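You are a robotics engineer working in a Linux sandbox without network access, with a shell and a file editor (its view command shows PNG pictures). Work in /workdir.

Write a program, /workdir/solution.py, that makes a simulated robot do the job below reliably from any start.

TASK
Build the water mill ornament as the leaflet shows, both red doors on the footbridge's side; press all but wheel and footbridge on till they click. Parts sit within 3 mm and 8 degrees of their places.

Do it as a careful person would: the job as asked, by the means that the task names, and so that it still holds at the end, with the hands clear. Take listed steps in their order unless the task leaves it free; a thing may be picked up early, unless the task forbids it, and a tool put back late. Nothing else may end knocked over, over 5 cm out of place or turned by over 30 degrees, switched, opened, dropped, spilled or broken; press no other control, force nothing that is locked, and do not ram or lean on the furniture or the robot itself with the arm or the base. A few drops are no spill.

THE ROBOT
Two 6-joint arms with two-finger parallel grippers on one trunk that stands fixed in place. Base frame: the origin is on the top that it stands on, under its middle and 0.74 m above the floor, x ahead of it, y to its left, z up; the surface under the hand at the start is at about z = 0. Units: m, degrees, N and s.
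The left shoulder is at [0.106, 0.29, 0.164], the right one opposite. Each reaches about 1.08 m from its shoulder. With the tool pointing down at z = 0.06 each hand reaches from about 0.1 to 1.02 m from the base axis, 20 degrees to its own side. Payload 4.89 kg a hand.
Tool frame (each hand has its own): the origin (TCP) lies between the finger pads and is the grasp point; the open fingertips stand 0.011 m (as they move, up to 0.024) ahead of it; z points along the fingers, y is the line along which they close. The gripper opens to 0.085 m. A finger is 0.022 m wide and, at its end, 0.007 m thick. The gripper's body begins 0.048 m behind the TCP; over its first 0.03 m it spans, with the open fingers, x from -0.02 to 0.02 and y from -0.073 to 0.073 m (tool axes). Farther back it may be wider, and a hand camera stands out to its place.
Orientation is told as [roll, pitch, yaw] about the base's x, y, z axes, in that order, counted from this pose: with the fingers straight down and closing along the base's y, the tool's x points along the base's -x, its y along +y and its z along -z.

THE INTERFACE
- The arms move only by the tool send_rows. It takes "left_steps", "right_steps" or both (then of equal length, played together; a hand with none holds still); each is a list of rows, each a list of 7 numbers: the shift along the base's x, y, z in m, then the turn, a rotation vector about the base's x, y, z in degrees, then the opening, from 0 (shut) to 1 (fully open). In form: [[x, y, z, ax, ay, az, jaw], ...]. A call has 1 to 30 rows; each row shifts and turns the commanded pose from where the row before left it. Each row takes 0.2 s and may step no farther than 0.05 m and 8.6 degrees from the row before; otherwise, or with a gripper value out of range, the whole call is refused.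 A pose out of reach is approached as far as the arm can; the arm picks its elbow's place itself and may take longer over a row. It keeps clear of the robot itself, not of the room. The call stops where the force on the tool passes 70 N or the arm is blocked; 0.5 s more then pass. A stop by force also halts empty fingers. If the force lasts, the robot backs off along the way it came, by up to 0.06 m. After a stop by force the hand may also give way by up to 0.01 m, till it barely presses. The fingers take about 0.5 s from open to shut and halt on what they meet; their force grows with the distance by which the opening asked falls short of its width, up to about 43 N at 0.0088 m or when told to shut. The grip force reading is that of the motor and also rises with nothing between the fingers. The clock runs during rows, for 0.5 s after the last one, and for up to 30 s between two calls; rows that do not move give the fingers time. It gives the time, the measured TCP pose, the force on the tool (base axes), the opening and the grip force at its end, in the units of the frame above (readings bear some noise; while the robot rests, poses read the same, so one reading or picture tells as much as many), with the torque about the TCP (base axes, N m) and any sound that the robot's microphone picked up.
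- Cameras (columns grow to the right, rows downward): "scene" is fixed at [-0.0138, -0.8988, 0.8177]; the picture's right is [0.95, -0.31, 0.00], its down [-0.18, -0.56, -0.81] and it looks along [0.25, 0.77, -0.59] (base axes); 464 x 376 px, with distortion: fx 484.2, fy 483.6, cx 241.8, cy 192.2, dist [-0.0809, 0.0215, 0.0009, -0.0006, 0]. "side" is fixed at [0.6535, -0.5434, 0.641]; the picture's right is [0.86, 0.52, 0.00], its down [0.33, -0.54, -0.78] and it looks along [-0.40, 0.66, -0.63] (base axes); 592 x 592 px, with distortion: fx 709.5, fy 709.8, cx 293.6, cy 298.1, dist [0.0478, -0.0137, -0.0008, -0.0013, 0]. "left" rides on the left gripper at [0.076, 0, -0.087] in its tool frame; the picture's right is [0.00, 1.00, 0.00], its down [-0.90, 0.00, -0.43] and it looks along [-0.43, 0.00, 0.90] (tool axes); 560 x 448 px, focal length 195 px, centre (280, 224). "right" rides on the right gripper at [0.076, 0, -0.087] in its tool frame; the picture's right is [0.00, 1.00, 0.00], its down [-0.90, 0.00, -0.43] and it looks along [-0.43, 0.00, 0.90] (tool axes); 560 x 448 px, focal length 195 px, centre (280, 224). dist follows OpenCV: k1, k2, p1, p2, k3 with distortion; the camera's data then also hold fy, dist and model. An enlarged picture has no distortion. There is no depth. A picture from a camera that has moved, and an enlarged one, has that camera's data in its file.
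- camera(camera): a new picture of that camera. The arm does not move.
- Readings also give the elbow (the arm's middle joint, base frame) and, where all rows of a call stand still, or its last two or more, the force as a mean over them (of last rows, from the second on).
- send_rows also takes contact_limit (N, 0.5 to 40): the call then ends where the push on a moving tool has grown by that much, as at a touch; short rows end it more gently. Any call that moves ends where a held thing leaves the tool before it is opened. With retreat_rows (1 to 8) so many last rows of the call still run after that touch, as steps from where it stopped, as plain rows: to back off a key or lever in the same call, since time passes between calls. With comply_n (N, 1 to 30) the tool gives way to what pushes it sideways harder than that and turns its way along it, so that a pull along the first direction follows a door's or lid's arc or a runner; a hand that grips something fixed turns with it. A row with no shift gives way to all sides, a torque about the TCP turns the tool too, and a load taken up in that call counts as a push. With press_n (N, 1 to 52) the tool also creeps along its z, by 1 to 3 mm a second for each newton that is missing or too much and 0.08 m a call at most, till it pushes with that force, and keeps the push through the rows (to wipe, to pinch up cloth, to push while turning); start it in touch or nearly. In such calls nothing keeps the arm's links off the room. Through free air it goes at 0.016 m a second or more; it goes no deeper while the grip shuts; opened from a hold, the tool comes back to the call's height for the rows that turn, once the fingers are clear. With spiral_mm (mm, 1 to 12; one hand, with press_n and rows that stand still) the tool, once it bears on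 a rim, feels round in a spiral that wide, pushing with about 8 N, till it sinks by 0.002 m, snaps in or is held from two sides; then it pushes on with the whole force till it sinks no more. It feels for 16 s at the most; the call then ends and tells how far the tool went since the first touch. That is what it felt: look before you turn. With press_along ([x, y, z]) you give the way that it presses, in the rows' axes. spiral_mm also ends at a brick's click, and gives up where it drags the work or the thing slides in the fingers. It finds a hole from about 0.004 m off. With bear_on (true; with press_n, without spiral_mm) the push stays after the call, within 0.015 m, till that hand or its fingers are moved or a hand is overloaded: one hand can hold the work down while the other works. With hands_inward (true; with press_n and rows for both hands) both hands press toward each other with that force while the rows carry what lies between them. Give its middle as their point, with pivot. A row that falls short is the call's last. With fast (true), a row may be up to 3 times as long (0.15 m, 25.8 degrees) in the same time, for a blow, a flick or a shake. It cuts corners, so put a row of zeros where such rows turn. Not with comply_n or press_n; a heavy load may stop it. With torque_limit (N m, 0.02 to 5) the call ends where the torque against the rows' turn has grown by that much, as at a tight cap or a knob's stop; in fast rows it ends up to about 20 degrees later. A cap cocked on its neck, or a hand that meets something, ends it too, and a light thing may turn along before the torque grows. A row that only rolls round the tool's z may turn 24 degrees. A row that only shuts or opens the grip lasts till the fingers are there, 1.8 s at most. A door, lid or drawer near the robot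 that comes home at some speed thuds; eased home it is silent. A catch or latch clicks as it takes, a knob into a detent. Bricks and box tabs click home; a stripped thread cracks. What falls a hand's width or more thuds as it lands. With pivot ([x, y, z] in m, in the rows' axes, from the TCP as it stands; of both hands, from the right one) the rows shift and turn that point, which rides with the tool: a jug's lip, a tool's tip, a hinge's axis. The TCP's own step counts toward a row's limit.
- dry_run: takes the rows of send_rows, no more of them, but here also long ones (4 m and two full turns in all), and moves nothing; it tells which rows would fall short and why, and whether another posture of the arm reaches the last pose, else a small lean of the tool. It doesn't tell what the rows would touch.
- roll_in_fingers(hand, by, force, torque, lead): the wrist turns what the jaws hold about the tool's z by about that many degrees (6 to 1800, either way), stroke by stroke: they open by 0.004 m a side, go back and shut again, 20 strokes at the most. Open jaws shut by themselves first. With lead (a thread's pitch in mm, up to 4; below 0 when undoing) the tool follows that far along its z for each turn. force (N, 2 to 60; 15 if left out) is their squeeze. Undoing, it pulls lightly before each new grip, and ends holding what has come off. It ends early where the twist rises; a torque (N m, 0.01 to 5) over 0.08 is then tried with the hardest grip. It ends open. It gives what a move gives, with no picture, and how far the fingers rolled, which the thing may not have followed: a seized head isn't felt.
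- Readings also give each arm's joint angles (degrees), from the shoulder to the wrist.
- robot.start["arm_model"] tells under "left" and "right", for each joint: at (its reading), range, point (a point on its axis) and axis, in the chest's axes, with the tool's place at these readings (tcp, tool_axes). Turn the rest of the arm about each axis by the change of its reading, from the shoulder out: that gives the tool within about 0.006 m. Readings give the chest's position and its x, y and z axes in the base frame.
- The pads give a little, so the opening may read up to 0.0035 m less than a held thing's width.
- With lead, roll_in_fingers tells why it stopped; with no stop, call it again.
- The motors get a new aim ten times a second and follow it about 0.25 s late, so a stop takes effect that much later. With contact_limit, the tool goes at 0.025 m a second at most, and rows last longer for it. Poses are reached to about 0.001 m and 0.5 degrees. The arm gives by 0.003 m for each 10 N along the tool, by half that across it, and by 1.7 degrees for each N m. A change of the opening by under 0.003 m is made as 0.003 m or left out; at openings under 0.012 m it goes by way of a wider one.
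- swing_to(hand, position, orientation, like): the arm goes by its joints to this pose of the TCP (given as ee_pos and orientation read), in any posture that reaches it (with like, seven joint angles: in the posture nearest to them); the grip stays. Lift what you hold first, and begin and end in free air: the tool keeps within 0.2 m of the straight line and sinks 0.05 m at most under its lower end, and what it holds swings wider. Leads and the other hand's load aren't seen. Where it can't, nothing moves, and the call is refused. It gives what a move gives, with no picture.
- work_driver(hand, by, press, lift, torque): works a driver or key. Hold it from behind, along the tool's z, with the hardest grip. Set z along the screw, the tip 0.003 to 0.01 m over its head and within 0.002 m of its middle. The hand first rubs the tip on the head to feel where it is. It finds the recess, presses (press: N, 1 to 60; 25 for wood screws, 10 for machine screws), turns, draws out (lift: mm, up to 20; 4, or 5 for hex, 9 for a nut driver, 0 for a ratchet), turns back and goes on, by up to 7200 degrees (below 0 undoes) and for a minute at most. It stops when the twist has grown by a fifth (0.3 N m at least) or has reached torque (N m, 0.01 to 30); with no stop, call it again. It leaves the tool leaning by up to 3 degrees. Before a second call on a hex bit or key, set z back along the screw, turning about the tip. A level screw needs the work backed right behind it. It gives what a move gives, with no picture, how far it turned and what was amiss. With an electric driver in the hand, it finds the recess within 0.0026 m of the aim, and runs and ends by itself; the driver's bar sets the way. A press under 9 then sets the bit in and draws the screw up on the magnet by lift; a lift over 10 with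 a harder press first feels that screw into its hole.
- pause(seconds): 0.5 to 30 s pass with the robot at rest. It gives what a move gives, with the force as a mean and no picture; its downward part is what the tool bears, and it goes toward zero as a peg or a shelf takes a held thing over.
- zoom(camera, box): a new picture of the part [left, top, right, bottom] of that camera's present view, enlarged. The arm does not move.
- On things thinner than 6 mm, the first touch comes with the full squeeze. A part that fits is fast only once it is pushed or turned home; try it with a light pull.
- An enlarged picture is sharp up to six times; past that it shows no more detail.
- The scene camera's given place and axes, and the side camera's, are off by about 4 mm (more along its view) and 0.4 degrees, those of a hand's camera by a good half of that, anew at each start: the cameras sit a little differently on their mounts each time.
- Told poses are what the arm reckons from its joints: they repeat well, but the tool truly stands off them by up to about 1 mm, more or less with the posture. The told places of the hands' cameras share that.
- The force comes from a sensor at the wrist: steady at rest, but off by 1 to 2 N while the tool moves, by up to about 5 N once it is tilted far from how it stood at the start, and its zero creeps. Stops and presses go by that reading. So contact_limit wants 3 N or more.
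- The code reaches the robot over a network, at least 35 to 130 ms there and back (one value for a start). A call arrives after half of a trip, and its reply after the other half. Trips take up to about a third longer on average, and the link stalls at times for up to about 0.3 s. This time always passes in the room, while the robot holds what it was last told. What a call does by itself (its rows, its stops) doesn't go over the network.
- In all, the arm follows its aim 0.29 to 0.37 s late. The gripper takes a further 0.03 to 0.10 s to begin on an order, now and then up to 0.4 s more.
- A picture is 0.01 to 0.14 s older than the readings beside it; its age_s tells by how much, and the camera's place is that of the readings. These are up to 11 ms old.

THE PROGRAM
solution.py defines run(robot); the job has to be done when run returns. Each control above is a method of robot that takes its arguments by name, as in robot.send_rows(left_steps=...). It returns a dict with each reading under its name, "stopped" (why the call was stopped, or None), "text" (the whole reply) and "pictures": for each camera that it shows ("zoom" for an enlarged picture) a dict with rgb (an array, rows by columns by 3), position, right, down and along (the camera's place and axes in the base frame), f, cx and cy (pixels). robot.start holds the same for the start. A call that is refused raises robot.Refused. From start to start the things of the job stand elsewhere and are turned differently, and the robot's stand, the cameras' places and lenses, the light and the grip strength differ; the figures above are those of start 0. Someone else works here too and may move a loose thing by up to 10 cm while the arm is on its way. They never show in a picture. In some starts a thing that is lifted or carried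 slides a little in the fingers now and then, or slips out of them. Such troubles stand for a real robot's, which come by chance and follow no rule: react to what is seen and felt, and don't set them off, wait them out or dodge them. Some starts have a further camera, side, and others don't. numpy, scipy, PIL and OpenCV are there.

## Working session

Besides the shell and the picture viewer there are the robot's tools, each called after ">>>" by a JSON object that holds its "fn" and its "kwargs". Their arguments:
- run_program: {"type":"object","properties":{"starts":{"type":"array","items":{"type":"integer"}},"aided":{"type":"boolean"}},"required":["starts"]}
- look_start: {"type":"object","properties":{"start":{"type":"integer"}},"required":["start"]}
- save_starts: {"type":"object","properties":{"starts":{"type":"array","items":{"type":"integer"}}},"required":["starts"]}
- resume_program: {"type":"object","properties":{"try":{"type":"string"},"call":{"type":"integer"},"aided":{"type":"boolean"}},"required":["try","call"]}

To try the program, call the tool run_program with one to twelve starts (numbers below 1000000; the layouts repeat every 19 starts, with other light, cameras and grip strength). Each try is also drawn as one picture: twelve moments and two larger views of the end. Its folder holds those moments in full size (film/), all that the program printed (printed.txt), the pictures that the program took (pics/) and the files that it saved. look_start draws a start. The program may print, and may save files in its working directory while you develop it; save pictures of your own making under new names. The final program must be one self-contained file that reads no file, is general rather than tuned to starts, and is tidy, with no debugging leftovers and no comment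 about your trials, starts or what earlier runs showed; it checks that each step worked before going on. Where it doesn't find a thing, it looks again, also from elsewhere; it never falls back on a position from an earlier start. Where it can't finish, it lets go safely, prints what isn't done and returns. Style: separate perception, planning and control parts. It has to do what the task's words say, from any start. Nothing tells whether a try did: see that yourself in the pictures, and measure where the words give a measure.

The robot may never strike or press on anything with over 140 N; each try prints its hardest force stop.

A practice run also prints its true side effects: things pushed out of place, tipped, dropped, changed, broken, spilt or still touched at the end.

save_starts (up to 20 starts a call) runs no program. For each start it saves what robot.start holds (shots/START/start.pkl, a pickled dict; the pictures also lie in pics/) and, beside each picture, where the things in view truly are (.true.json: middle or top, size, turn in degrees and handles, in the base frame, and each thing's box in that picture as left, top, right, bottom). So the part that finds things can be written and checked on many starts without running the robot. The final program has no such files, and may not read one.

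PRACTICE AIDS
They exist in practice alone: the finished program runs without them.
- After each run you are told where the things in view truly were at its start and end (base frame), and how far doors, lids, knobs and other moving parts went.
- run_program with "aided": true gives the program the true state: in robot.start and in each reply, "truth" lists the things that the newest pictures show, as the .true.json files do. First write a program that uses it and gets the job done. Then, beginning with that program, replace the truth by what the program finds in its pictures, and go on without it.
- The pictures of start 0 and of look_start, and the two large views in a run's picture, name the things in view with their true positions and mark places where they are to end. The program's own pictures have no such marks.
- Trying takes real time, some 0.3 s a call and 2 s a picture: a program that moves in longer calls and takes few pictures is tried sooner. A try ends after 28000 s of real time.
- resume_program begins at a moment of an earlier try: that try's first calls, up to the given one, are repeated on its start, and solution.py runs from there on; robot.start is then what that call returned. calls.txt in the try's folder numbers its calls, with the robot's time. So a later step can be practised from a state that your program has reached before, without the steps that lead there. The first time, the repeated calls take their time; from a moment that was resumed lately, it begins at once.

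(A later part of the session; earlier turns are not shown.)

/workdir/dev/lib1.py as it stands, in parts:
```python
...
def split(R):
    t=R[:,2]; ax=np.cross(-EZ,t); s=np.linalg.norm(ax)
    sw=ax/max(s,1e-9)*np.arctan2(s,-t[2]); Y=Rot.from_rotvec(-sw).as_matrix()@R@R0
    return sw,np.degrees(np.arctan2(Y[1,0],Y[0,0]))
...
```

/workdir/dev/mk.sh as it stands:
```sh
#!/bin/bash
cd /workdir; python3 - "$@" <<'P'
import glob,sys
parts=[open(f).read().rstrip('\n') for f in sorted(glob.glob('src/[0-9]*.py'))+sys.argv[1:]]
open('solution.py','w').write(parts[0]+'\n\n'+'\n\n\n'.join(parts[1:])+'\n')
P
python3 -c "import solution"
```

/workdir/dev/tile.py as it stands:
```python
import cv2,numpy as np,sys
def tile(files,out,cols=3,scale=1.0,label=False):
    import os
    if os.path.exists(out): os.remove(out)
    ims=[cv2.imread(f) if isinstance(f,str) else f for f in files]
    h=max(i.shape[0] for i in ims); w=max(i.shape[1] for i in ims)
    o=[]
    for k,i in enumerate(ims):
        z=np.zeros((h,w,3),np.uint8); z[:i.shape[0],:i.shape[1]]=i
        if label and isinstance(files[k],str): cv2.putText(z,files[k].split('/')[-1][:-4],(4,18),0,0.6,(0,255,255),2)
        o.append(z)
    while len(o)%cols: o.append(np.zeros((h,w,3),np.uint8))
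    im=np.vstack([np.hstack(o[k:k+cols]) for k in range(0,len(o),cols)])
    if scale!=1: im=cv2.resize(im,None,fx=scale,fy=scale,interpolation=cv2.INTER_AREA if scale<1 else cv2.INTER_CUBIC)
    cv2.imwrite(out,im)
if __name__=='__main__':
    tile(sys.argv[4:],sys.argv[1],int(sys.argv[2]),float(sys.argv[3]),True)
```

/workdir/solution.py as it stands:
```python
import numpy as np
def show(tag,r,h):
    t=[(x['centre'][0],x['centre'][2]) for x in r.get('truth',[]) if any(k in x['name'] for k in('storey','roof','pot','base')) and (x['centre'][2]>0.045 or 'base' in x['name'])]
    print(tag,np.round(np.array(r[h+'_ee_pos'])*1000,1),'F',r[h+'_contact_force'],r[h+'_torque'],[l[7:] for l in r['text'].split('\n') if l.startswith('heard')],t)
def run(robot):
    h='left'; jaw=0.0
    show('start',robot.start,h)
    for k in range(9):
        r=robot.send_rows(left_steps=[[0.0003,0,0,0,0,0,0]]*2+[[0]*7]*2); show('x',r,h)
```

>>> {"fn": "resume_program", "kwargs": {"try": "026_start107", "call": 316, "aided": true}}

```text
start 107: the program ran to its end; ended at 680 s after 9 calls; force stops 0; side effects: wm roof is still touched; picture: runs/033_start107/film.png
truly, at the start (base frame, m): ornament rock base middle [0.212, 0.03, 0.038], turned -93.0 degrees; mill wheel middle [0.181, -0.168, 0.047], turned -93.0 degrees; footbridge middle [0.375, -0.001, 0.019], turned -64.0 degrees; air stone middle [0.3, 0.013, 0.016], turned 90.0 degrees; stone mill storey middle [0.116, 0.239, 0.029], turned 21.0 degrees; timbered mill storey middle [0.307, 0.241, 0.029], turned -9.0 degrees; mill roof middle [0.365, 0.142, 0.03], turned 6.0 degrees; chimney pot middle [0.249, 0.198, 0.016], turned -133.0 degrees; green plastic plant middle [0.376, -0.071, 0.015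], turned -128.0 degrees; red plastic plant middle [0.332, -0.18, 0.015], turned -7.0 degrees; water mill leaflet middle [0.535, 0.05, 0.133], turned -90.0 degrees; orange towel middle [0.339, 0.519, 0.022], its own corners [[0.429, 0.53, 0.003], [0.346, 0.619, 0.003], [0.255, 0.63, 0.022], [0.258, 0.391, 0.005]], 30% lying open; blue project board middle [0.262, 0.028, 0.005], turned -93.0 degrees; wooden wheel rest middle [0.181, -0.168, 0.031], turned -93.0 degrees
truly, at the end (base frame, m): ornament rock base middle [0.213, 0.03, 0.038], turned -93.0 degrees; mill wheel middle [0.231, -0.003, 0.061], turned -93.0 degrees; footbridge middle [0.375, -0.001, 0.019], turned -64.0 degrees; air stone middle [0.232, -0.045, 0.038], turned -70.0 degrees; stone mill storey middle [0.235, 0.059, 0.051], turned -93.0 degrees; timbered mill storey middle [0.237, 0.059, 0.088], turned -94.0 degrees; mill roof middle [0.239, 0.059, 0.125], turned -93.0 degrees; chimney pot middle [0.249, 0.198, 0.016], turned -133.0 degrees; green plastic plant middle [0.376, -0.071, 0.015], turned -128.0 degrees; red plastic plant middle [0.332, -0.18, 0.015], turned -7.0 degrees; blue project board middle [0.262, 0.028, 0.005], turned -93.0 degrees; wooden wheel rest middle [0.181, -0.168, 0.031], turned -93.0 degrees; water mill leaflet middle [0.535, 0.05, 0.133], turned -90.0 degrees
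start [233.8  59.2 129.1] F [0.7, 0.7, 0.8] [-0.06, 0.09, 0.01] [] [(0.212, 0.038), (0.234, 0.05), (0.234, 0.087), (0.234, 0.124)]
x [234.3  59.2 129.1] F [-0.9, 1.5, 0.7] [0.0, 0.24, 0.02] [] [(0.212, 0.038), (0.234, 0.05), (0.234, 0.087), (0.234, 0.124)]
x [234.5  59.2 129. ] F [-1.2, 1.7, 0.5] [-0.02, 0.19, 0.02] [] [(0.212, 0.038), (0.234, 0.05), (0.234, 0.087), (0.234, 0.124)]
x [234.6  59.3 129. ] F [-2.1, 1.6, 0.9] [-0.04, 0.22, 0.01] [] [(0.213, 0.038), (0.234, 0.05), (0.234, 0.087), (0.234, 0.124)]
x [235.4  59.2 129.5] F [-4.8, 1.2, 1.6] [-0.01, 0.16, 0.02] [] [(0.213, 0.038), (0.234, 0.05), (0.234, 0.087), (0.235, 0.124)]
x [235.5  59.1 129.5] F [-4.2, 1.1, 1.3] [0.0, 0.2, 0.01] [] [(0.213, 0.038), (0.234, 0.05), (0.234, 0.087), (0.235, 0.124)]
x [237.   58.6 130.6] F [-2.2, 0.8, 3.7] [-0.01, 0.13, 0.0] ['pop'] [(0.213, 0.038), (0.235, 0.051), (0.236, 0.088), (0.237, 0.125)]
x [237.8  59.  130.4] F [-2.5, 0.5, 4.0] [-0.03, 0.13, 0.02] [] [(0.213, 0.038), (0.235, 0.051), (0.236, 0.088), (0.238, 0.125)]
x [238.3  58.7 130.5] F [-2.4, 0.9, 3.8] [-0.05, 0.15, 0.01] [] [(0.213, 0.038), (0.235, 0.051), (0.237, 0.088), (0.238, 0.125)]
x [238.8  58.6 130.6] F [-1.9, 1.1, 4.0] [-0.06, 0.21, 0.02] [] [(0.213, 0.038), (0.235, 0.051), (0.237, 0.088), (0.239, 0.125)]
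```

```bash
cd /workdir; cat > dev/x3.py <<'E'
import numpy as np
C=1
def show(tag,r,h):
    t=[(x['centre'][2]) for x in r.get('truth',[]) if any(k in x['name'] for k in('storey','roof','pot')) and x['centre'][2]>0.045]
    s=[l[7:] for l in r['text'].split('\n') if l.startswith('heard')]
    print(tag,np.round(np.array(r[h+'_ee_pos'])*1000,1),r[h+'_orientation'],'F',r[h+'_contact_force'],s,t); return s
def run(robot):
    h=min(('left','right'),key=lambda h:robot.start[h+'_ee_pos'][2])
    rows=lambda n,j,dz=0:{h+'_steps':[[0,0,dz,0,0,0,j]]*n}
    show('start',robot.start,h)
    for f in (5,6,6,7,9,12,15,18,22):
        r=robot.send_rows(**rows(4,0),press_n=f,press_along=[0,0,-1],comply_n=C)
        if show('press%d'%f,r,h): break
    r=robot.send_rows(**rows(4,0),press_n=3,press_along=[0,0,-1],comply_n=1); show('relax',r,h)
    w=r[h+'_opening']*1000
    for o in (w-1.5,w+1.5,w+10):
        r=robot.send_rows(**rows(3,o/85.3)); show('open%d'%o,r,h)
E
cp dev/x3.py solution.py
```

```text
(no output)
```

>>> {"fn": "resume_program", "kwargs": {"try": "022_start2", "call": 363, "aided": true}}

```text
start 2: the program ran to its end; ended at 725 s after 9 calls; force stops 0; side effects: none; picture: runs/034_start2/film.png
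truly, at the start (base frame, m): ornament rock base middle [0.304, 0.051, 0.038], turned -90.0 degrees; mill wheel middle [0.284, -0.148, 0.047], turned -90.0 degrees; footbridge middle [0.384, -0.153, 0.019], turned -90.0 degrees; air stone middle [0.492, 0.094, 0.016], turned -145.0 degrees; stone mill storey middle [0.353, 0.281, 0.032], turned -174.0 degrees; timbered mill storey middle [0.436, 0.254, 0.029], turned -46.0 degrees; mill roof middle [0.434, 0.168, 0.03], turned -90.0 degrees; chimney pot middle [0.342, -0.143, 0.016], turned 102.0 degrees; green plastic plant middle [0.472, -0.032, 0.015], turned 37.0 degrees; red plastic plant middle [0.448, -0.078, 0.015], turned -2.0 degrees; orange towel middle [0.439, 0.519, 0.022], its own corners [[0.529, 0.53, 0.003], [0.446, 0.619, 0.003], [0.355, 0.63, 0.022], [0.358, 0.391, 0.005]], 30% lying open; water mill leaflet middle [0.645, 0.056, 0.133], turned -90.0 degrees; wooden wheel rest middle [0.284, -0.148, 0.031], turned -90.0 degrees; blue project board middle [0.354, 0.052, 0.005], turned -90.0 degrees
truly, at the end (base frame, m): ornament rock base middle [0.305, 0.052, 0.038], turned -90.0 degrees; mill wheel middle [0.324, 0.022, 0.061], turned -89.0 degrees; footbridge middle [0.384, -0.153, 0.019], turned -90.0 degrees; air stone middle [0.328, -0.021, 0.038], turned -21.0 degrees; stone mill storey middle [0.324, 0.084, 0.05], turned -89.0 degrees; timbered mill storey middle [0.324, 0.083, 0.087], turned -89.0 degrees; mill roof middle [0.324, 0.083, 0.122], turned -90.0 degrees; chimney pot middle [0.324, 0.099, 0.147], turned 150.0 degrees; green plastic plant middle [0.472, -0.032, 0.015], turned 37.0 degrees; red plastic plant middle [0.448, -0.078, 0.015], turned -2.0 degrees; blue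 project board middle [0.354, 0.053, 0.005], turned -90.0 degrees; wooden wheel rest middle [0.284, -0.148, 0.031], turned -90.0 degrees; water mill leaflet middle [0.645, 0.056, 0.133], turned -90.0 degrees
start [325.  100.  172.4] [-0.2, -0.2, -89.5] F [-0.3, -0.9, 0.6] [] [0.05, 0.087, 0.122, 0.154]
press5 [325.  100.1 172.4] [-0.2, -0.2, -89.6] F [-0.7, -0.9, 5.2] [] [0.05, 0.087, 0.122, 0.154]
press6 [324.8 100.2 172.3] [0.0, -0.2, -89.5] F [0.5, -1.8, 6.9] [] [0.05, 0.087, 0.122, 0.154]
press6 [325.  100.1 172.3] [-0.2, -0.2, -89.5] F [-0.7, -1.2, 5.0] [] [0.05, 0.087, 0.122, 0.154]
press7 [324.7  99.7 169.2] [-0.2, -0.2, -89.6] F [-0.1, 0.0, 0.6] [] [0.05, 0.087, 0.122, 0.151]
press9 [324.6  99.4 165.9] [0.0, -0.1, -89.6] F [1.1, -0.3, 7.8] ['snap'] [0.05, 0.087, 0.122, 0.147]
relax [324.7  99.5 165.9] [-0.2, -0.1, -89.6] F [0.1, -0.9, 3.7] [] [0.05, 0.087, 0.122, 0.147]
open13 [324.   99.4 164.8] [-0.2, -0.2, -89.6] F [0.5, -0.1, 0.5] ['pop, pop'] [0.05, 0.087, 0.122, 0.147]
open16 [324.2  99.5 164.9] [-0.1, -0.1, -89.6] F [0.4, -0.2, 0.4] ['snap, snap'] [0.05, 0.087, 0.122, 0.147]
open24 [324.2  99.5 164.8] [-0.1, -0.1, -89.6] F [0.1, -0.1, 0.7] [] [0.05, 0.087, 0.122, 0.147]
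```

>>> {"fn": "resume_program", "kwargs": {"try": "026_start110", "call": 438, "aided": true}}

```text
start 110: the program ran to its end; ended at 893 s after 11 calls; force stops 0; side effects: none; picture: runs/035_start110/film.png
truly, at the start (base frame, m): ornament rock base middle [0.276, 0.027, 0.038], turned 178.0 degrees; mill wheel middle [0.294, -0.134, 0.047], turned -92.0 degrees; footbridge middle [0.475, -0.158, 0.019], turned 4.0 degrees; air stone middle [0.364, -0.14, 0.016], turned -107.0 degrees; stone mill storey middle [0.295, 0.245, 0.032], turned 9.0 degrees; timbered mill storey middle [0.431, 0.258, 0.029], turned 116.0 degrees; mill roof middle [0.397, 0.167, 0.03], turned -147.0 degrees; chimney pot middle [0.534, 0.218, 0.007], turned -1.0 degrees; green plastic plant middle [0.5, -0.064, 0.012], turned -122.0 degrees; red plastic plant middle [0.484, 0.033, 0.015], turned -17.0 degrees; water mill leaflet middle [0.639, 0.039, 0.133], turned -90.0 degrees; orange towel middle [0.439, 0.519, 0.022], its own corners [[0.529, 0.53, 0.003], [0.446, 0.619, 0.003], [0.355, 0.63, 0.022], [0.358, 0.391, 0.005]], 30% lying open; wooden wheel rest middle [0.294, -0.134, 0.031], turned -92.0 degrees; blue project board middle [0.37, 0.064, 0.005], turned -92.0 degrees
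truly, at the end (base frame, m): ornament rock base middle [0.316, 0.026, 0.038], turned 138.0 degrees; mill wheel middle [0.281, 0.032, 0.061], turned -41.0 degrees; footbridge middle [0.475, -0.158, 0.019], turned 4.0 degrees; air stone middle [0.246, 0.057, 0.038], turned -60.0 degrees; stone mill storey middle [0.327, -0.009, 0.05], turned 138.0 degrees; timbered mill storey middle [0.327, -0.009, 0.087], turned 138.0 degrees; mill roof middle [0.327, -0.009, 0.122], turned 138.0 degrees; chimney pot middle [0.338, -0.02, 0.147], turned -1.0 degrees; green plastic plant middle [0.5, -0.064, 0.012], turned -122.0 degrees; red plastic plant middle [0.484, 0.033, 0.015], turned -17.0 degrees; blue project board middle [0.37, 0.064, 0.005], turned -92.0 degrees; wooden wheel rest middle [0.294, -0.134, 0.031], turned -92.0 degrees; water mill leaflet middle [0.639, 0.039, 0.133], turned -90.0 degrees
start [338.3 -20.8 167.3] [-0.1, -0.1, -71.8] F [0.0, 0.2, 1.0] [] [0.05, 0.087, 0.122, 0.149]
press5 [338.5 -20.9 167.2] [-0.1, -0.1, -71.8] F [0.0, 0.2, 4.9] [] [0.05, 0.087, 0.122, 0.148]
press6 [338.8 -21.2 167.2] [-0.1, -0.1, -71.8] F [-0.4, 0.5, 5.4] [] [0.05, 0.087, 0.122, 0.148]
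press6 [338.5 -21.3 167.2] [0.0, -0.2, -71.8] F [0.9, 0.6, 7.5] [] [0.05, 0.087, 0.122, 0.148]
press7 [338.4 -21.3 167.1] [0.0, -0.2, -71.8] F [0.8, 0.8, 7.5] [] [0.05, 0.087, 0.122, 0.148]
press9 [338.8 -20.9 167.1] [-0.1, -0.3, -71.8] F [-0.2, -0.1, 9.4] [] [0.05, 0.087, 0.122, 0.148]
press12 [338.6 -21.2 167. ] [0.0, -0.3, -71.8] F [0.4, 0.4, 11.7] [] [0.05, 0.087, 0.122, 0.148]
press15 [338.6 -20.9 166. ] [0.1, -0.2, -71.8] F [0.6, 1.3, 14.3] ['snap'] [0.05, 0.087, 0.122, 0.147]
relax [338.4 -20.8 166.1] [-0.2, -0.4, -71.8] F [0.4, -0.1, 2.6] [] [0.05, 0.087, 0.122, 0.147]
open12 [338.3 -20.9 164.9] [-0.3, -0.5, -71.8] F [0.7, -0.6, -0.1] [] [0.05, 0.087, 0.122, 0.147]
open15 [338.2 -20.9 164.8] [0.3, -0.2, -71.8] F [0.6, -0.5, 0.5] [] [0.05, 0.087, 0.122, 0.147]
open24 [338.2 -20.9 164.8] [0.3, -0.2, -71.8] F [0.3, -0.2, 0.7] [] [0.05, 0.087, 0.122, 0.147]
```

>>> {"fn": "resume_program", "kwargs": {"try": "026_start109", "call": 351, "aided": true}}

```text
start 109: the program ran to its end; ended at 704 s after 11 calls; force stops 0; side effects: none; picture: runs/036_start109/film.png
truly, at the start (base frame, m): ornament rock base middle [0.206, -0.039, 0.038], turned -88.0 degrees; mill wheel middle [0.191, -0.238, 0.047], turned -88.0 degrees; footbridge middle [0.268, -0.238, 0.019], turned -169.0 degrees; air stone middle [0.363, -0.053, 0.016], turned 146.0 degrees; stone mill storey middle [0.342, 0.189, 0.032], turned -92.0 degrees; timbered mill storey middle [0.324, -0.005, 0.029], turned 10.0 degrees; mill roof middle [0.332, 0.081, 0.03], turned -88.0 degrees; chimney pot middle [0.433, -0.101, 0.007], turned 9.0 degrees; green plastic plant middle [0.312, -0.097, 0.015], turned -72.0 degrees; red plastic plant middle [0.39, -0.221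, 0.015], turned -154.0 degrees; water mill leaflet middle [0.548, -0.022, 0.133], turned -90.0 degrees; orange towel middle [0.339, 0.419, 0.022], its own corners [[0.429, 0.43, 0.003], [0.346, 0.519, 0.003], [0.255, 0.53, 0.022], [0.258, 0.291, 0.005]], 30% lying open; wooden wheel rest middle [0.191, -0.238, 0.031], turned -88.0 degrees; blue project board middle [0.255, -0.036, 0.005], turned -88.0 degrees
truly, at the end (base frame, m): ornament rock base middle [0.206, -0.038, 0.038], turned -88.0 degrees; mill wheel middle [0.226, -0.069, 0.061], turned -88.0 degrees; footbridge middle [0.268, -0.238, 0.019], turned -169.0 degrees; air stone middle [0.231, -0.111, 0.038], turned -114.0 degrees; stone mill storey middle [0.224, -0.007, 0.05], turned -88.0 degrees; timbered mill storey middle [0.224, -0.007, 0.087], turned -88.0 degrees; mill roof middle [0.224, -0.007, 0.122], turned -88.0 degrees; chimney pot middle [0.223, 0.009, 0.147], turned 77.0 degrees; green plastic plant middle [0.311, -0.094, 0.015], turned -81.0 degrees; red plastic plant middle [0.39, -0.221, 0.015], turned -154.0 degrees; blue project board middle [0.255, -0.036, 0.005], turned -88.0 degrees; wooden wheel rest middle [0.191, -0.238, 0.031], turned -88.0 degrees; water mill leaflet middle [0.548, -0.022, 0.133], turned -90.0 degrees; orange towel middle [0.339, 0.419, 0.022], its own corners [[0.429, 0.43, 0.003], [0.346, 0.519, 0.003], [0.255, 0.53, 0.022], [0.258, 0.291, 0.005]], 30% lying open
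start [223.8   9.4 166.6] [0.2, 0.0, 91.6] F [0.6, -0.3, 1.4] [] [0.05, 0.087, 0.122, 0.148]
press5 [223.8   9.5 166.5] [0.2, 0.0, 91.6] F [0.1, -0.8, 3.6] [] [0.05, 0.087, 0.122, 0.148]
press6 [223.9   9.6 166.5] [0.1, 0.0, 91.6] F [-0.3, -1.2, 5.5] [] [0.05, 0.087, 0.122, 0.148]
press6 [223.9   9.6 166.5] [0.1, 0.0, 91.6] F [-0.2, -1.0, 5.5] [] [0.05, 0.087, 0.122, 0.148]
press7 [224.1   9.3 166.4] [0.1, -0.2, 91.7] F [-0.6, 0.3, 7.9] [] [0.05, 0.087, 0.122, 0.148]
press9 [223.9   9.6 166.3] [0.1, -0.1, 91.7] F [-1.0, -2.0, 10.7] [] [0.05, 0.087, 0.122, 0.148]
press12 [223.8   9.3 166.3] [0.0, -0.3, 91.6] F [0.6, 0.1, 12.3] [] [0.05, 0.087, 0.122, 0.148]
press15 [223.7   9.5 165.6] [0.1, -0.1, 91.6] F [-2.2, -2.8, 15.6] ['snap, pop'] [0.049, 0.087, 0.122, 0.147]
relax [223.6   9.2 165.6] [0.0, -0.1, 92.1] F [0.2, -0.5, 3.7] ['snap'] [0.05, 0.087, 0.122, 0.147]
open12 [223.7   9.4 164.4] [0.0, -0.1, 92.1] F [0.3, -0.3, 0.8] [] [0.05, 0.087, 0.122, 0.147]
open15 [223.7   9.4 164.4] [0.0, -0.1, 92.1] F [0.3, -0.1, 0.6] [] [0.05, 0.087, 0.122, 0.147]
open24 [223.7   9.4 164.4] [0.0, -0.1, 92.1] F [0.2, 0.0, 0.5] [] [0.05, 0.087, 0.122, 0.147]
```

```bash
cd /workdir; cat > dev/x3.py <<'E'
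import numpy as np
C=1
def show(tag,r,h):
    t=[(x['centre'][2]) for x in r.get('truth',[]) if any(k in x['name'] for k in('storey','roof','pot')) and x['centre'][2]>0.045]
    s=[l[7:] for l in r['text'].split('\n') if l.startswith('heard')]
    print(tag,np.round(np.array(r[h+'_ee_pos'])*1000,1),'F',r[h+'_contact_force'],r[h+'_finger_force'],s,t[-1:]); return s
def run(robot):
    h=min(('left','right'),key=lambda h:robot.start[h+'_ee_pos'][2])
    rows=lambda n,j,dz=0:{h+'_steps':[[0,0,dz,0,0,0,j]]*n}
    r=robot.start; show('start',r,h)
    if r[h+'_ee_pos'][2]>0.169:
        for f in (5,6,6,7,7):
            r=robot.send_rows(**rows(4,0),press_n=f,press_along=[0,0,-1],comply_n=C); show('press%d'%f,r,h)
            if r[h+'_ee_pos'][2]<0.169: break
        r=robot.send_rows(**rows(4,0),press_n=2,press_along=[0,0,-1],comply_n=1); show('relax',r,h)
    w=r[h+'_opening']*1000
    for o in (w-5.6,w-2.5,w+0.6,w+10):
        r=robot.send_rows(**rows(3,o/85.3)); show('open%d'%o,r,h)
    r=robot.send_rows(**rows(5,25/85.3,0.005)); r=robot.send_rows(**rows(3,0))
    r=robot.send_rows(**rows(12,0,-0.001),contact_limit=4); show('touch',r,h)
    for f in (8,12,16,21,27,35):
        r=robot.send_rows(**rows(4,0),press_n=f,press_along=[0,0,-1],comply_n=C)
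        if show('press%d'%f,r,h): break
    r=robot.send_rows(**rows(4,0),press_n=3,press_along=[0,0,-1],comply_n=1); show('relax',r,h)
    r=robot.send_rows(**rows(5,0,0.005)); show('up',r,h)
E
cp dev/x3.py solution.py
```

```text
(no output)
```

>>> {"fn": "resume_program", "kwargs": {"try": "026_start109", "call": 351, "aided": true}}

```text
start 109: the program ran to its end; ended at 706 s after 12 calls; force stops 0; side effects: none; picture: runs/037_start109/film.png
truly, at the start (base frame, m): ornament rock base middle [0.206, -0.039, 0.038], turned -88.0 degrees; mill wheel middle [0.191, -0.238, 0.047], turned -88.0 degrees; footbridge middle [0.268, -0.238, 0.019], turned -169.0 degrees; air stone middle [0.363, -0.053, 0.016], turned 146.0 degrees; stone mill storey middle [0.342, 0.189, 0.032], turned -92.0 degrees; timbered mill storey middle [0.324, -0.005, 0.029], turned 10.0 degrees; mill roof middle [0.332, 0.081, 0.03], turned -88.0 degrees; chimney pot middle [0.433, -0.101, 0.007], turned 9.0 degrees; green plastic plant middle [0.312, -0.097, 0.015], turned -72.0 degrees; red plastic plant middle [0.39, -0.221, 0.015], turned -154.0 degrees; water mill leaflet middle [0.548, -0.022, 0.133], turned -90.0 degrees; orange towel middle [0.339, 0.419, 0.022], its own corners [[0.429, 0.43, 0.003], [0.346, 0.519, 0.003], [0.255, 0.53, 0.022], [0.258, 0.291, 0.005]], 30% lying open; wooden wheel rest middle [0.191, -0.238, 0.031], turned -88.0 degrees; blue project board middle [0.255, -0.036, 0.005], turned -88.0 degrees
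truly, at the end (base frame, m): ornament rock base middle [0.205, -0.038, 0.038], turned -88.0 degrees; mill wheel middle [0.226, -0.069, 0.061], turned -88.0 degrees; footbridge middle [0.268, -0.238, 0.019], turned -169.0 degrees; air stone middle [0.231, -0.111, 0.038], turned -114.0 degrees; stone mill storey middle [0.224, -0.007, 0.05], turned -88.0 degrees; timbered mill storey middle [0.224, -0.007, 0.087], turned -88.0 degrees; mill roof middle [0.224, -0.007, 0.122], turned -88.0 degrees; chimney pot middle [0.223, 0.009, 0.147], turned 77.0 degrees; green plastic plant middle [0.311, -0.094, 0.015], turned -81.0 degrees; red plastic plant middle [0.39, -0.221, 0.015], turned -154.0 degrees; blue project board middle [0.255, -0.036, 0.005], turned -88.0 degrees; wooden wheel rest middle [0.191, -0.238, 0.031], turned -88.0 degrees; water mill leaflet middle [0.548, -0.022, 0.133], turned -90.0 degrees
start [223.8   9.4 166.6] F [0.6, -0.3, 1.4] 36.8 [] [0.148]
open8 [223.8   9.4 166.7] F [0.2, 0.1, 0.7] 18.8 [] [0.149]
open11 [223.8   9.4 166.7] F [0.3, -0.3, 0.8] 19.1 [] [0.149]
open15 [223.7   9.4 166.6] F [0.3, -0.3, 0.6] 0.1 [] [0.149]
open24 [223.7   9.4 166.6] F [0.4, -0.3, 0.6] 0.2 [] [0.149]
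touch [223.8   9.8 183.6] F [-0.2, -0.2, 1.3] 26.5 [] [0.148]
press8 [223.9   9.9 183.3] F [-0.6, -1.0, 7.7] 26.3 [] [0.148]
press12 [223.7   9.9 183.2] F [0.3, -1.4, 10.7] 27.1 [] [0.148]
press16 [223.6   9.7 182.4] F [0.4, -2.0, 15.1] 27.1 ['snap'] [0.147]
relax [223.7   9.5 182.6] F [0.4, 0.1, 3.0] 27.1 [] [0.147]
up [223.    9.1 205.7] F [0.3, 0.2, -0.1] 26.4 [] [0.147]
```

>>> {"fn": "resume_program", "kwargs": {"try": "026_start110", "call": 438, "aided": true}}

```text
start 110: the program ran to its end; ended at 895 s after 12 calls; force stops 0; side effects: none; picture: runs/038_start110/film.png
truly, at the start (base frame, m): ornament rock base middle [0.276, 0.027, 0.038], turned 178.0 degrees; mill wheel middle [0.294, -0.134, 0.047], turned -92.0 degrees; footbridge middle [0.475, -0.158, 0.019], turned 4.0 degrees; air stone middle [0.364, -0.14, 0.016], turned -107.0 degrees; stone mill storey middle [0.295, 0.245, 0.032], turned 9.0 degrees; timbered mill storey middle [0.431, 0.258, 0.029], turned 116.0 degrees; mill roof middle [0.397, 0.167, 0.03], turned -147.0 degrees; chimney pot middle [0.534, 0.218, 0.007], turned -1.0 degrees; green plastic plant middle [0.5, -0.064, 0.012], turned -122.0 degrees; red plastic plant middle [0.484, 0.033, 0.015], turned -17.0 degrees; water mill leaflet middle [0.639, 0.039, 0.133], turned -90.0 degrees; orange towel middle [0.439, 0.519, 0.022], its own corners [[0.529, 0.53, 0.003], [0.446, 0.619, 0.003], [0.355, 0.63, 0.022], [0.358, 0.391, 0.005]], 30% lying open; wooden wheel rest middle [0.294, -0.134, 0.031], turned -92.0 degrees; blue project board middle [0.37, 0.064, 0.005], turned -92.0 degrees
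truly, at the end (base frame, m): ornament rock base middle [0.316, 0.026, 0.038], turned 138.0 degrees; mill wheel middle [0.281, 0.032, 0.061], turned -41.0 degrees; footbridge middle [0.475, -0.158, 0.019], turned 4.0 degrees; air stone middle [0.246, 0.057, 0.038], turned -60.0 degrees; stone mill storey middle [0.327, -0.009, 0.05], turned 138.0 degrees; timbered mill storey middle [0.327, -0.009, 0.087], turned 138.0 degrees; mill roof middle [0.327, -0.009, 0.122], turned 138.0 degrees; chimney pot middle [0.338, -0.02, 0.147], turned -1.0 degrees; green plastic plant middle [0.5, -0.064, 0.012], turned -122.0 degrees; red plastic plant middle [0.484, 0.033, 0.015], turned -17.0 degrees; blue project board middle [0.37, 0.064, 0.005], turned -92.0 degrees; wooden wheel rest middle [0.294, -0.134, 0.031], turned -92.0 degrees; water mill leaflet middle [0.639, 0.039, 0.133], turned -90.0 degrees
start [338.3 -20.8 167.3] F [0.0, 0.2, 1.0] 49.8 [] [0.149]
open8 [338.3 -20.7 167.4] F [0.3, 0.5, 0.3] 26.4 [] [0.149]
open11 [338.3 -20.7 167.4] F [0.0, 0.2, 0.2] 20.0 [] [0.149]
open15 [338.3 -20.7 167.3] F [0.0, 0.2, 0.3] 0.0 [] [0.149]
open24 [338.3 -20.7 167.2] F [0.2, 0.2, 0.4] 0.1 [] [0.149]
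touch [338.6 -20.8 183.4] F [0.1, 0.0, 1.7] 40.2 [] [0.149]
press8 [339.  -21.1 183.2] F [-0.3, 0.4, 8.1] 40.3 [] [0.148]
press12 [338.7 -21.3 183.1] F [0.3, 1.3, 10.1] 40.2 [] [0.148]
press16 [338.7 -21.1 181.9] F [-0.1, 2.4, 16.4] 40.4 ['snap'] [0.147]
relax [338.4 -20.8 182.2] F [1.0, -0.2, 3.2] 40.0 [] [0.147]
up [338.  -20.5 205.1] F [0.3, -0.1, -0.7] 35.4 [] [0.147]
```

>>> {"fn": "resume_program", "kwargs": {"try": "022_start2", "call": 363, "aided": true}}

```text
start 2: the program ran to its end; ended at 738 s after 17 calls; force stops 0; side effects: none; picture: runs/039_start2/film.png
truly, at the start (base frame, m): ornament rock base middle [0.304, 0.051, 0.038], turned -90.0 degrees; mill wheel middle [0.284, -0.148, 0.047], turned -90.0 degrees; footbridge middle [0.384, -0.153, 0.019], turned -90.0 degrees; air stone middle [0.492, 0.094, 0.016], turned -145.0 degrees; stone mill storey middle [0.353, 0.281, 0.032], turned -174.0 degrees; timbered mill storey middle [0.436, 0.254, 0.029], turned -46.0 degrees; mill roof middle [0.434, 0.168, 0.03], turned -90.0 degrees; chimney pot middle [0.342, -0.143, 0.016], turned 102.0 degrees; green plastic plant middle [0.472, -0.032, 0.015], turned 37.0 degrees; red plastic plant middle [0.448, -0.078, 0.015], turned -2.0 degrees; orange towel middle [0.439, 0.519, 0.022], its own corners [[0.529, 0.53, 0.003], [0.446, 0.619, 0.003], [0.355, 0.63, 0.022], [0.358, 0.391, 0.005]], 30% lying open; water mill leaflet middle [0.645, 0.056, 0.133], turned -90.0 degrees; wooden wheel rest middle [0.284, -0.148, 0.031], turned -90.0 degrees; blue project board middle [0.354, 0.052, 0.005], turned -90.0 degrees
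truly, at the end (base frame, m): ornament rock base middle [0.305, 0.052, 0.038], turned -90.0 degrees; mill wheel middle [0.324, 0.021, 0.061], turned -89.0 degrees; footbridge middle [0.384, -0.153, 0.019], turned -90.0 degrees; air stone middle [0.328, -0.021, 0.038], turned -21.0 degrees; stone mill storey middle [0.324, 0.083, 0.05], turned -90.0 degrees; timbered mill storey middle [0.324, 0.083, 0.087], turned -89.0 degrees; mill roof middle [0.324, 0.083, 0.122], turned -90.0 degrees; chimney pot middle [0.324, 0.099, 0.147], turned 150.0 degrees; green plastic plant middle [0.472, -0.032, 0.015], turned 37.0 degrees; red plastic plant middle [0.448, -0.078, 0.015], turned -2.0 degrees; blue project board middle [0.354, 0.053, 0.005], turned -90.0 degrees; wooden wheel rest middle [0.284, -0.148, 0.031], turned -90.0 degrees; water mill leaflet middle [0.645, 0.056, 0.133], turned -90.0 degrees
start [325.  100.  172.4] F [-0.3, -0.9, 0.6] 48.7 [] [0.154]
press5 [325.  100.1 172.4] F [-0.7, -0.9, 5.2] 48.5 [] [0.154]
press6 [324.8 100.2 172.3] F [0.5, -1.8, 6.9] 49.0 [] [0.154]
press6 [325.  100.1 172.3] F [-0.7, -1.2, 5.0] 49.0 [] [0.154]
press7 [324.7  99.7 169.2] F [-0.1, 0.0, 0.6] 48.6 [] [0.151]
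press7 [324.5 100.  166.9] F [0.5, -2.4, 7.6] 48.6 [] [0.148]
relax [324.7  99.5 167.1] F [0.0, -0.6, 3.5] 48.8 [] [0.149]
open9 [324.8  99.6 167.1] F [0.0, -0.5, 3.4] 30.6 [] [0.149]
open12 [324.4  99.7 167. ] F [0.6, -0.6, 2.8] 19.4 [] [0.149]
open15 [324.4  99.7 166.7] F [0.1, -0.5, 0.2] 0.1 [] [0.149]
open24 [324.4  99.6 166.7] F [-0.1, -0.5, 0.1] 0.0 [] [0.149]
touch [324.5  99.7 183.9] F [-0.1, -0.3, 1.6] 38.2 [] [0.149]
press8 [324.9  99.6 183.5] F [-0.3, 0.3, 9.5] 39.3 [] [0.148]
press12 [324.7  99.3 182.6] F [1.2, 0.1, 12.0] 38.7 ['snap'] [0.147]
relax [324.9  99.4 182.7] F [0.1, -1.1, 3.4] 39.1 [] [0.147]
up [324.6  99.2 206.1] F [0.0, -0.2, -0.4] 34.6 [] [0.147]
```

```bash
cd /workdir; bash dev/mk.sh; cat dev/off.py; cat dev/q13.py; cat dev/sub.py
```

```text
import sys,glob,json,os
src=''.join(open(f).read()+'\n\n' for f in sorted(glob.glob('/workdir/src/[0-8]*.py')))
exec(compile(src,'src','exec'))
np.set_printoptions(suppress=True,linewidth=170,precision=4)
from tile import tile
def draw(view,items,scale=1,color=(255,0,255)):
    im=cv2.resize(view.rgb[:,:,::-1].copy(),None,fx=scale,fy=scale,interpolation=cv2.INTER_CUBIC)
    for shape,pose in items:
        p=Probes(shape,pose,view,0.001)
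        if not len(p.index): continue
        o,m=p.nearest(np.zeros(len(p.index)),0.0002)
        for u,mm in zip(p.at,m): cv2.circle(im,tuple(int(round(x*16)) for x in (u+.5)*scale-.5),12,(0,255,0) if mm>.3 else color,-1,cv2.LINE_AA,4)
    return im
import pickle
def load(f):
    d=pickle.load(open(glob.glob(f)[0],'rb')); T=Pose(*d['tool']); return View(d,T,T.inverse()@Pose(*d['cam']),d.get('tint',(0,0)))
def ps(P): return '[%s] rpy %s'%(' '.join('%.2f'%x for x in P.p*1000),' '.join('%.2f'%x for x in Rotation.from_matrix(P.R).as_euler('xyz',degrees=True)))
def PP(p,rpy): return Pose(np.array(p)*MM,Rotation.from_euler('xyz',rpy,degrees=True).as_matrix())
def unroll(v,P,r,L,name):
    # picture resampled on the plane through the axis that faces the camera, and on the near mantle line
    e=P.inverse()(v.camera.p); u=unit(e*[1,1,0]); w=np.cross(EZ,u)
    z=np.arange(-3,L+3,0.04); s=np.arange(-r-2,r+2,0.04)
    Z,S=np.meshgrid(z,s); H=np.sqrt(np.maximum(r*r-S*S,0))
    pts=P((Z[...,None]*EZ+S[...,None]*w+H[...,None]*u)*MM)
    im=sample(v.rgb,v.pixels(pts))[:,:,::-1].copy(); im=np.clip(im*1.5,0,255).astype(np.uint8)
    for k in range(-2,int(L)+3):
        x=int((k+3)/0.04); cv2.line(im,(x,0),(x,14 if k%5 else 30),(0,255,255),1)
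        cv2.line(im,(x,im.shape[0]//2-4),(x,im.shape[0]//2+4),(0,255,255),1)
    for k in (-r,r): y=int((k+r+2)/0.04); cv2.line(im,(0,y),(60,y),(0,255,255),1); cv2.line(im,(im.shape[1]-60,y),(im.shape[1],y),(0,255,255),1)
    return im
PARTS={p.name:p for p in [BASE,WHEEL_REST]+STEPS}
def unpack(x):
    k,d=x
    if k=='View':
        pic=dict(d,rgb=cv2.imdecode(d['jpg'],1)[:,:,::-1].copy())
        return View(pic,unpack(d['tool']),unpack(d['mount']),d['tint'],[(PARTS[n].shape if n in PARTS else gripper_shape(85 if n is None else n),unpack(P)) for n,P in d['screens']])
    if k=='Pose': return Pose(*d)
    if k=='Grip': return Grip(d[0],unpack(d[1]),unpack(d[2]),d[3],d[4])
    if k=='Part': return PARTS[d]
    if k=='Scene':
        sc=Scene(); sc.board=unpack(d['board']); sc.leaflet=unpack(d['leaflet']); sc.clutter=[(Shape([Solid(c/MM)],spacing=6.0),Pose()) for c in d['clutter']]
        sc.poses=Whereabouts({PARTS[n]:unpack(P) for n,P in d['poses'].items()}); sc.built=[PARTS[n] for n in d['built']]; sc.clicked={PARTS[n] for n in d['clicked']}; return sc
    if k=='list': return [unpack(y) for y in d]
    return d
def rec(run,n):
    f=glob.glob('/workdir/runs/%s/r%03d_*.pkl'%(run,int(n)))[0]; d=pickle.load(open(f,'rb')); a=unpack(d['args'])
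    if d['name']=='place_in_hand' and len(a)==3: a.insert(1,Grip(0,None,None,{'air':14,'whe':18,'sto':50,'tim':50,'roo':52,'chi':14.6,'foo':26,'gre':19,'red':19}[a[0].name[:3]],5))
    return d['name'],a,unpack(d['result']),d['truth']
from p3 import *
n,(part,vs,sc),r,t=rec('025_start12',20); sc.place(part,r[0]); t0=time.time(); print(solve(part,sc),time.time()-t0)
import glob
def sub(f,a,b):
    f=glob.glob('/workdir/src/%s*'%f)[0] if not f.startswith('/') else f
    s=open(f).read(); assert s.count(a)==1,(f,s.count(a),a); open(f,'w').write(s.replace(a,b))
def between(f,a,z,b):
    f=glob.glob('/workdir/src/%s*'%f)[0] if not f.startswith('/') else f
    s=open(f).read(); assert s.count(a)==1,(f,s.count(a),a); i=s.index(a); j=s.index(z,i) if z else len(s); open(f,'w').write(s[:i]+b+s[j:])
```

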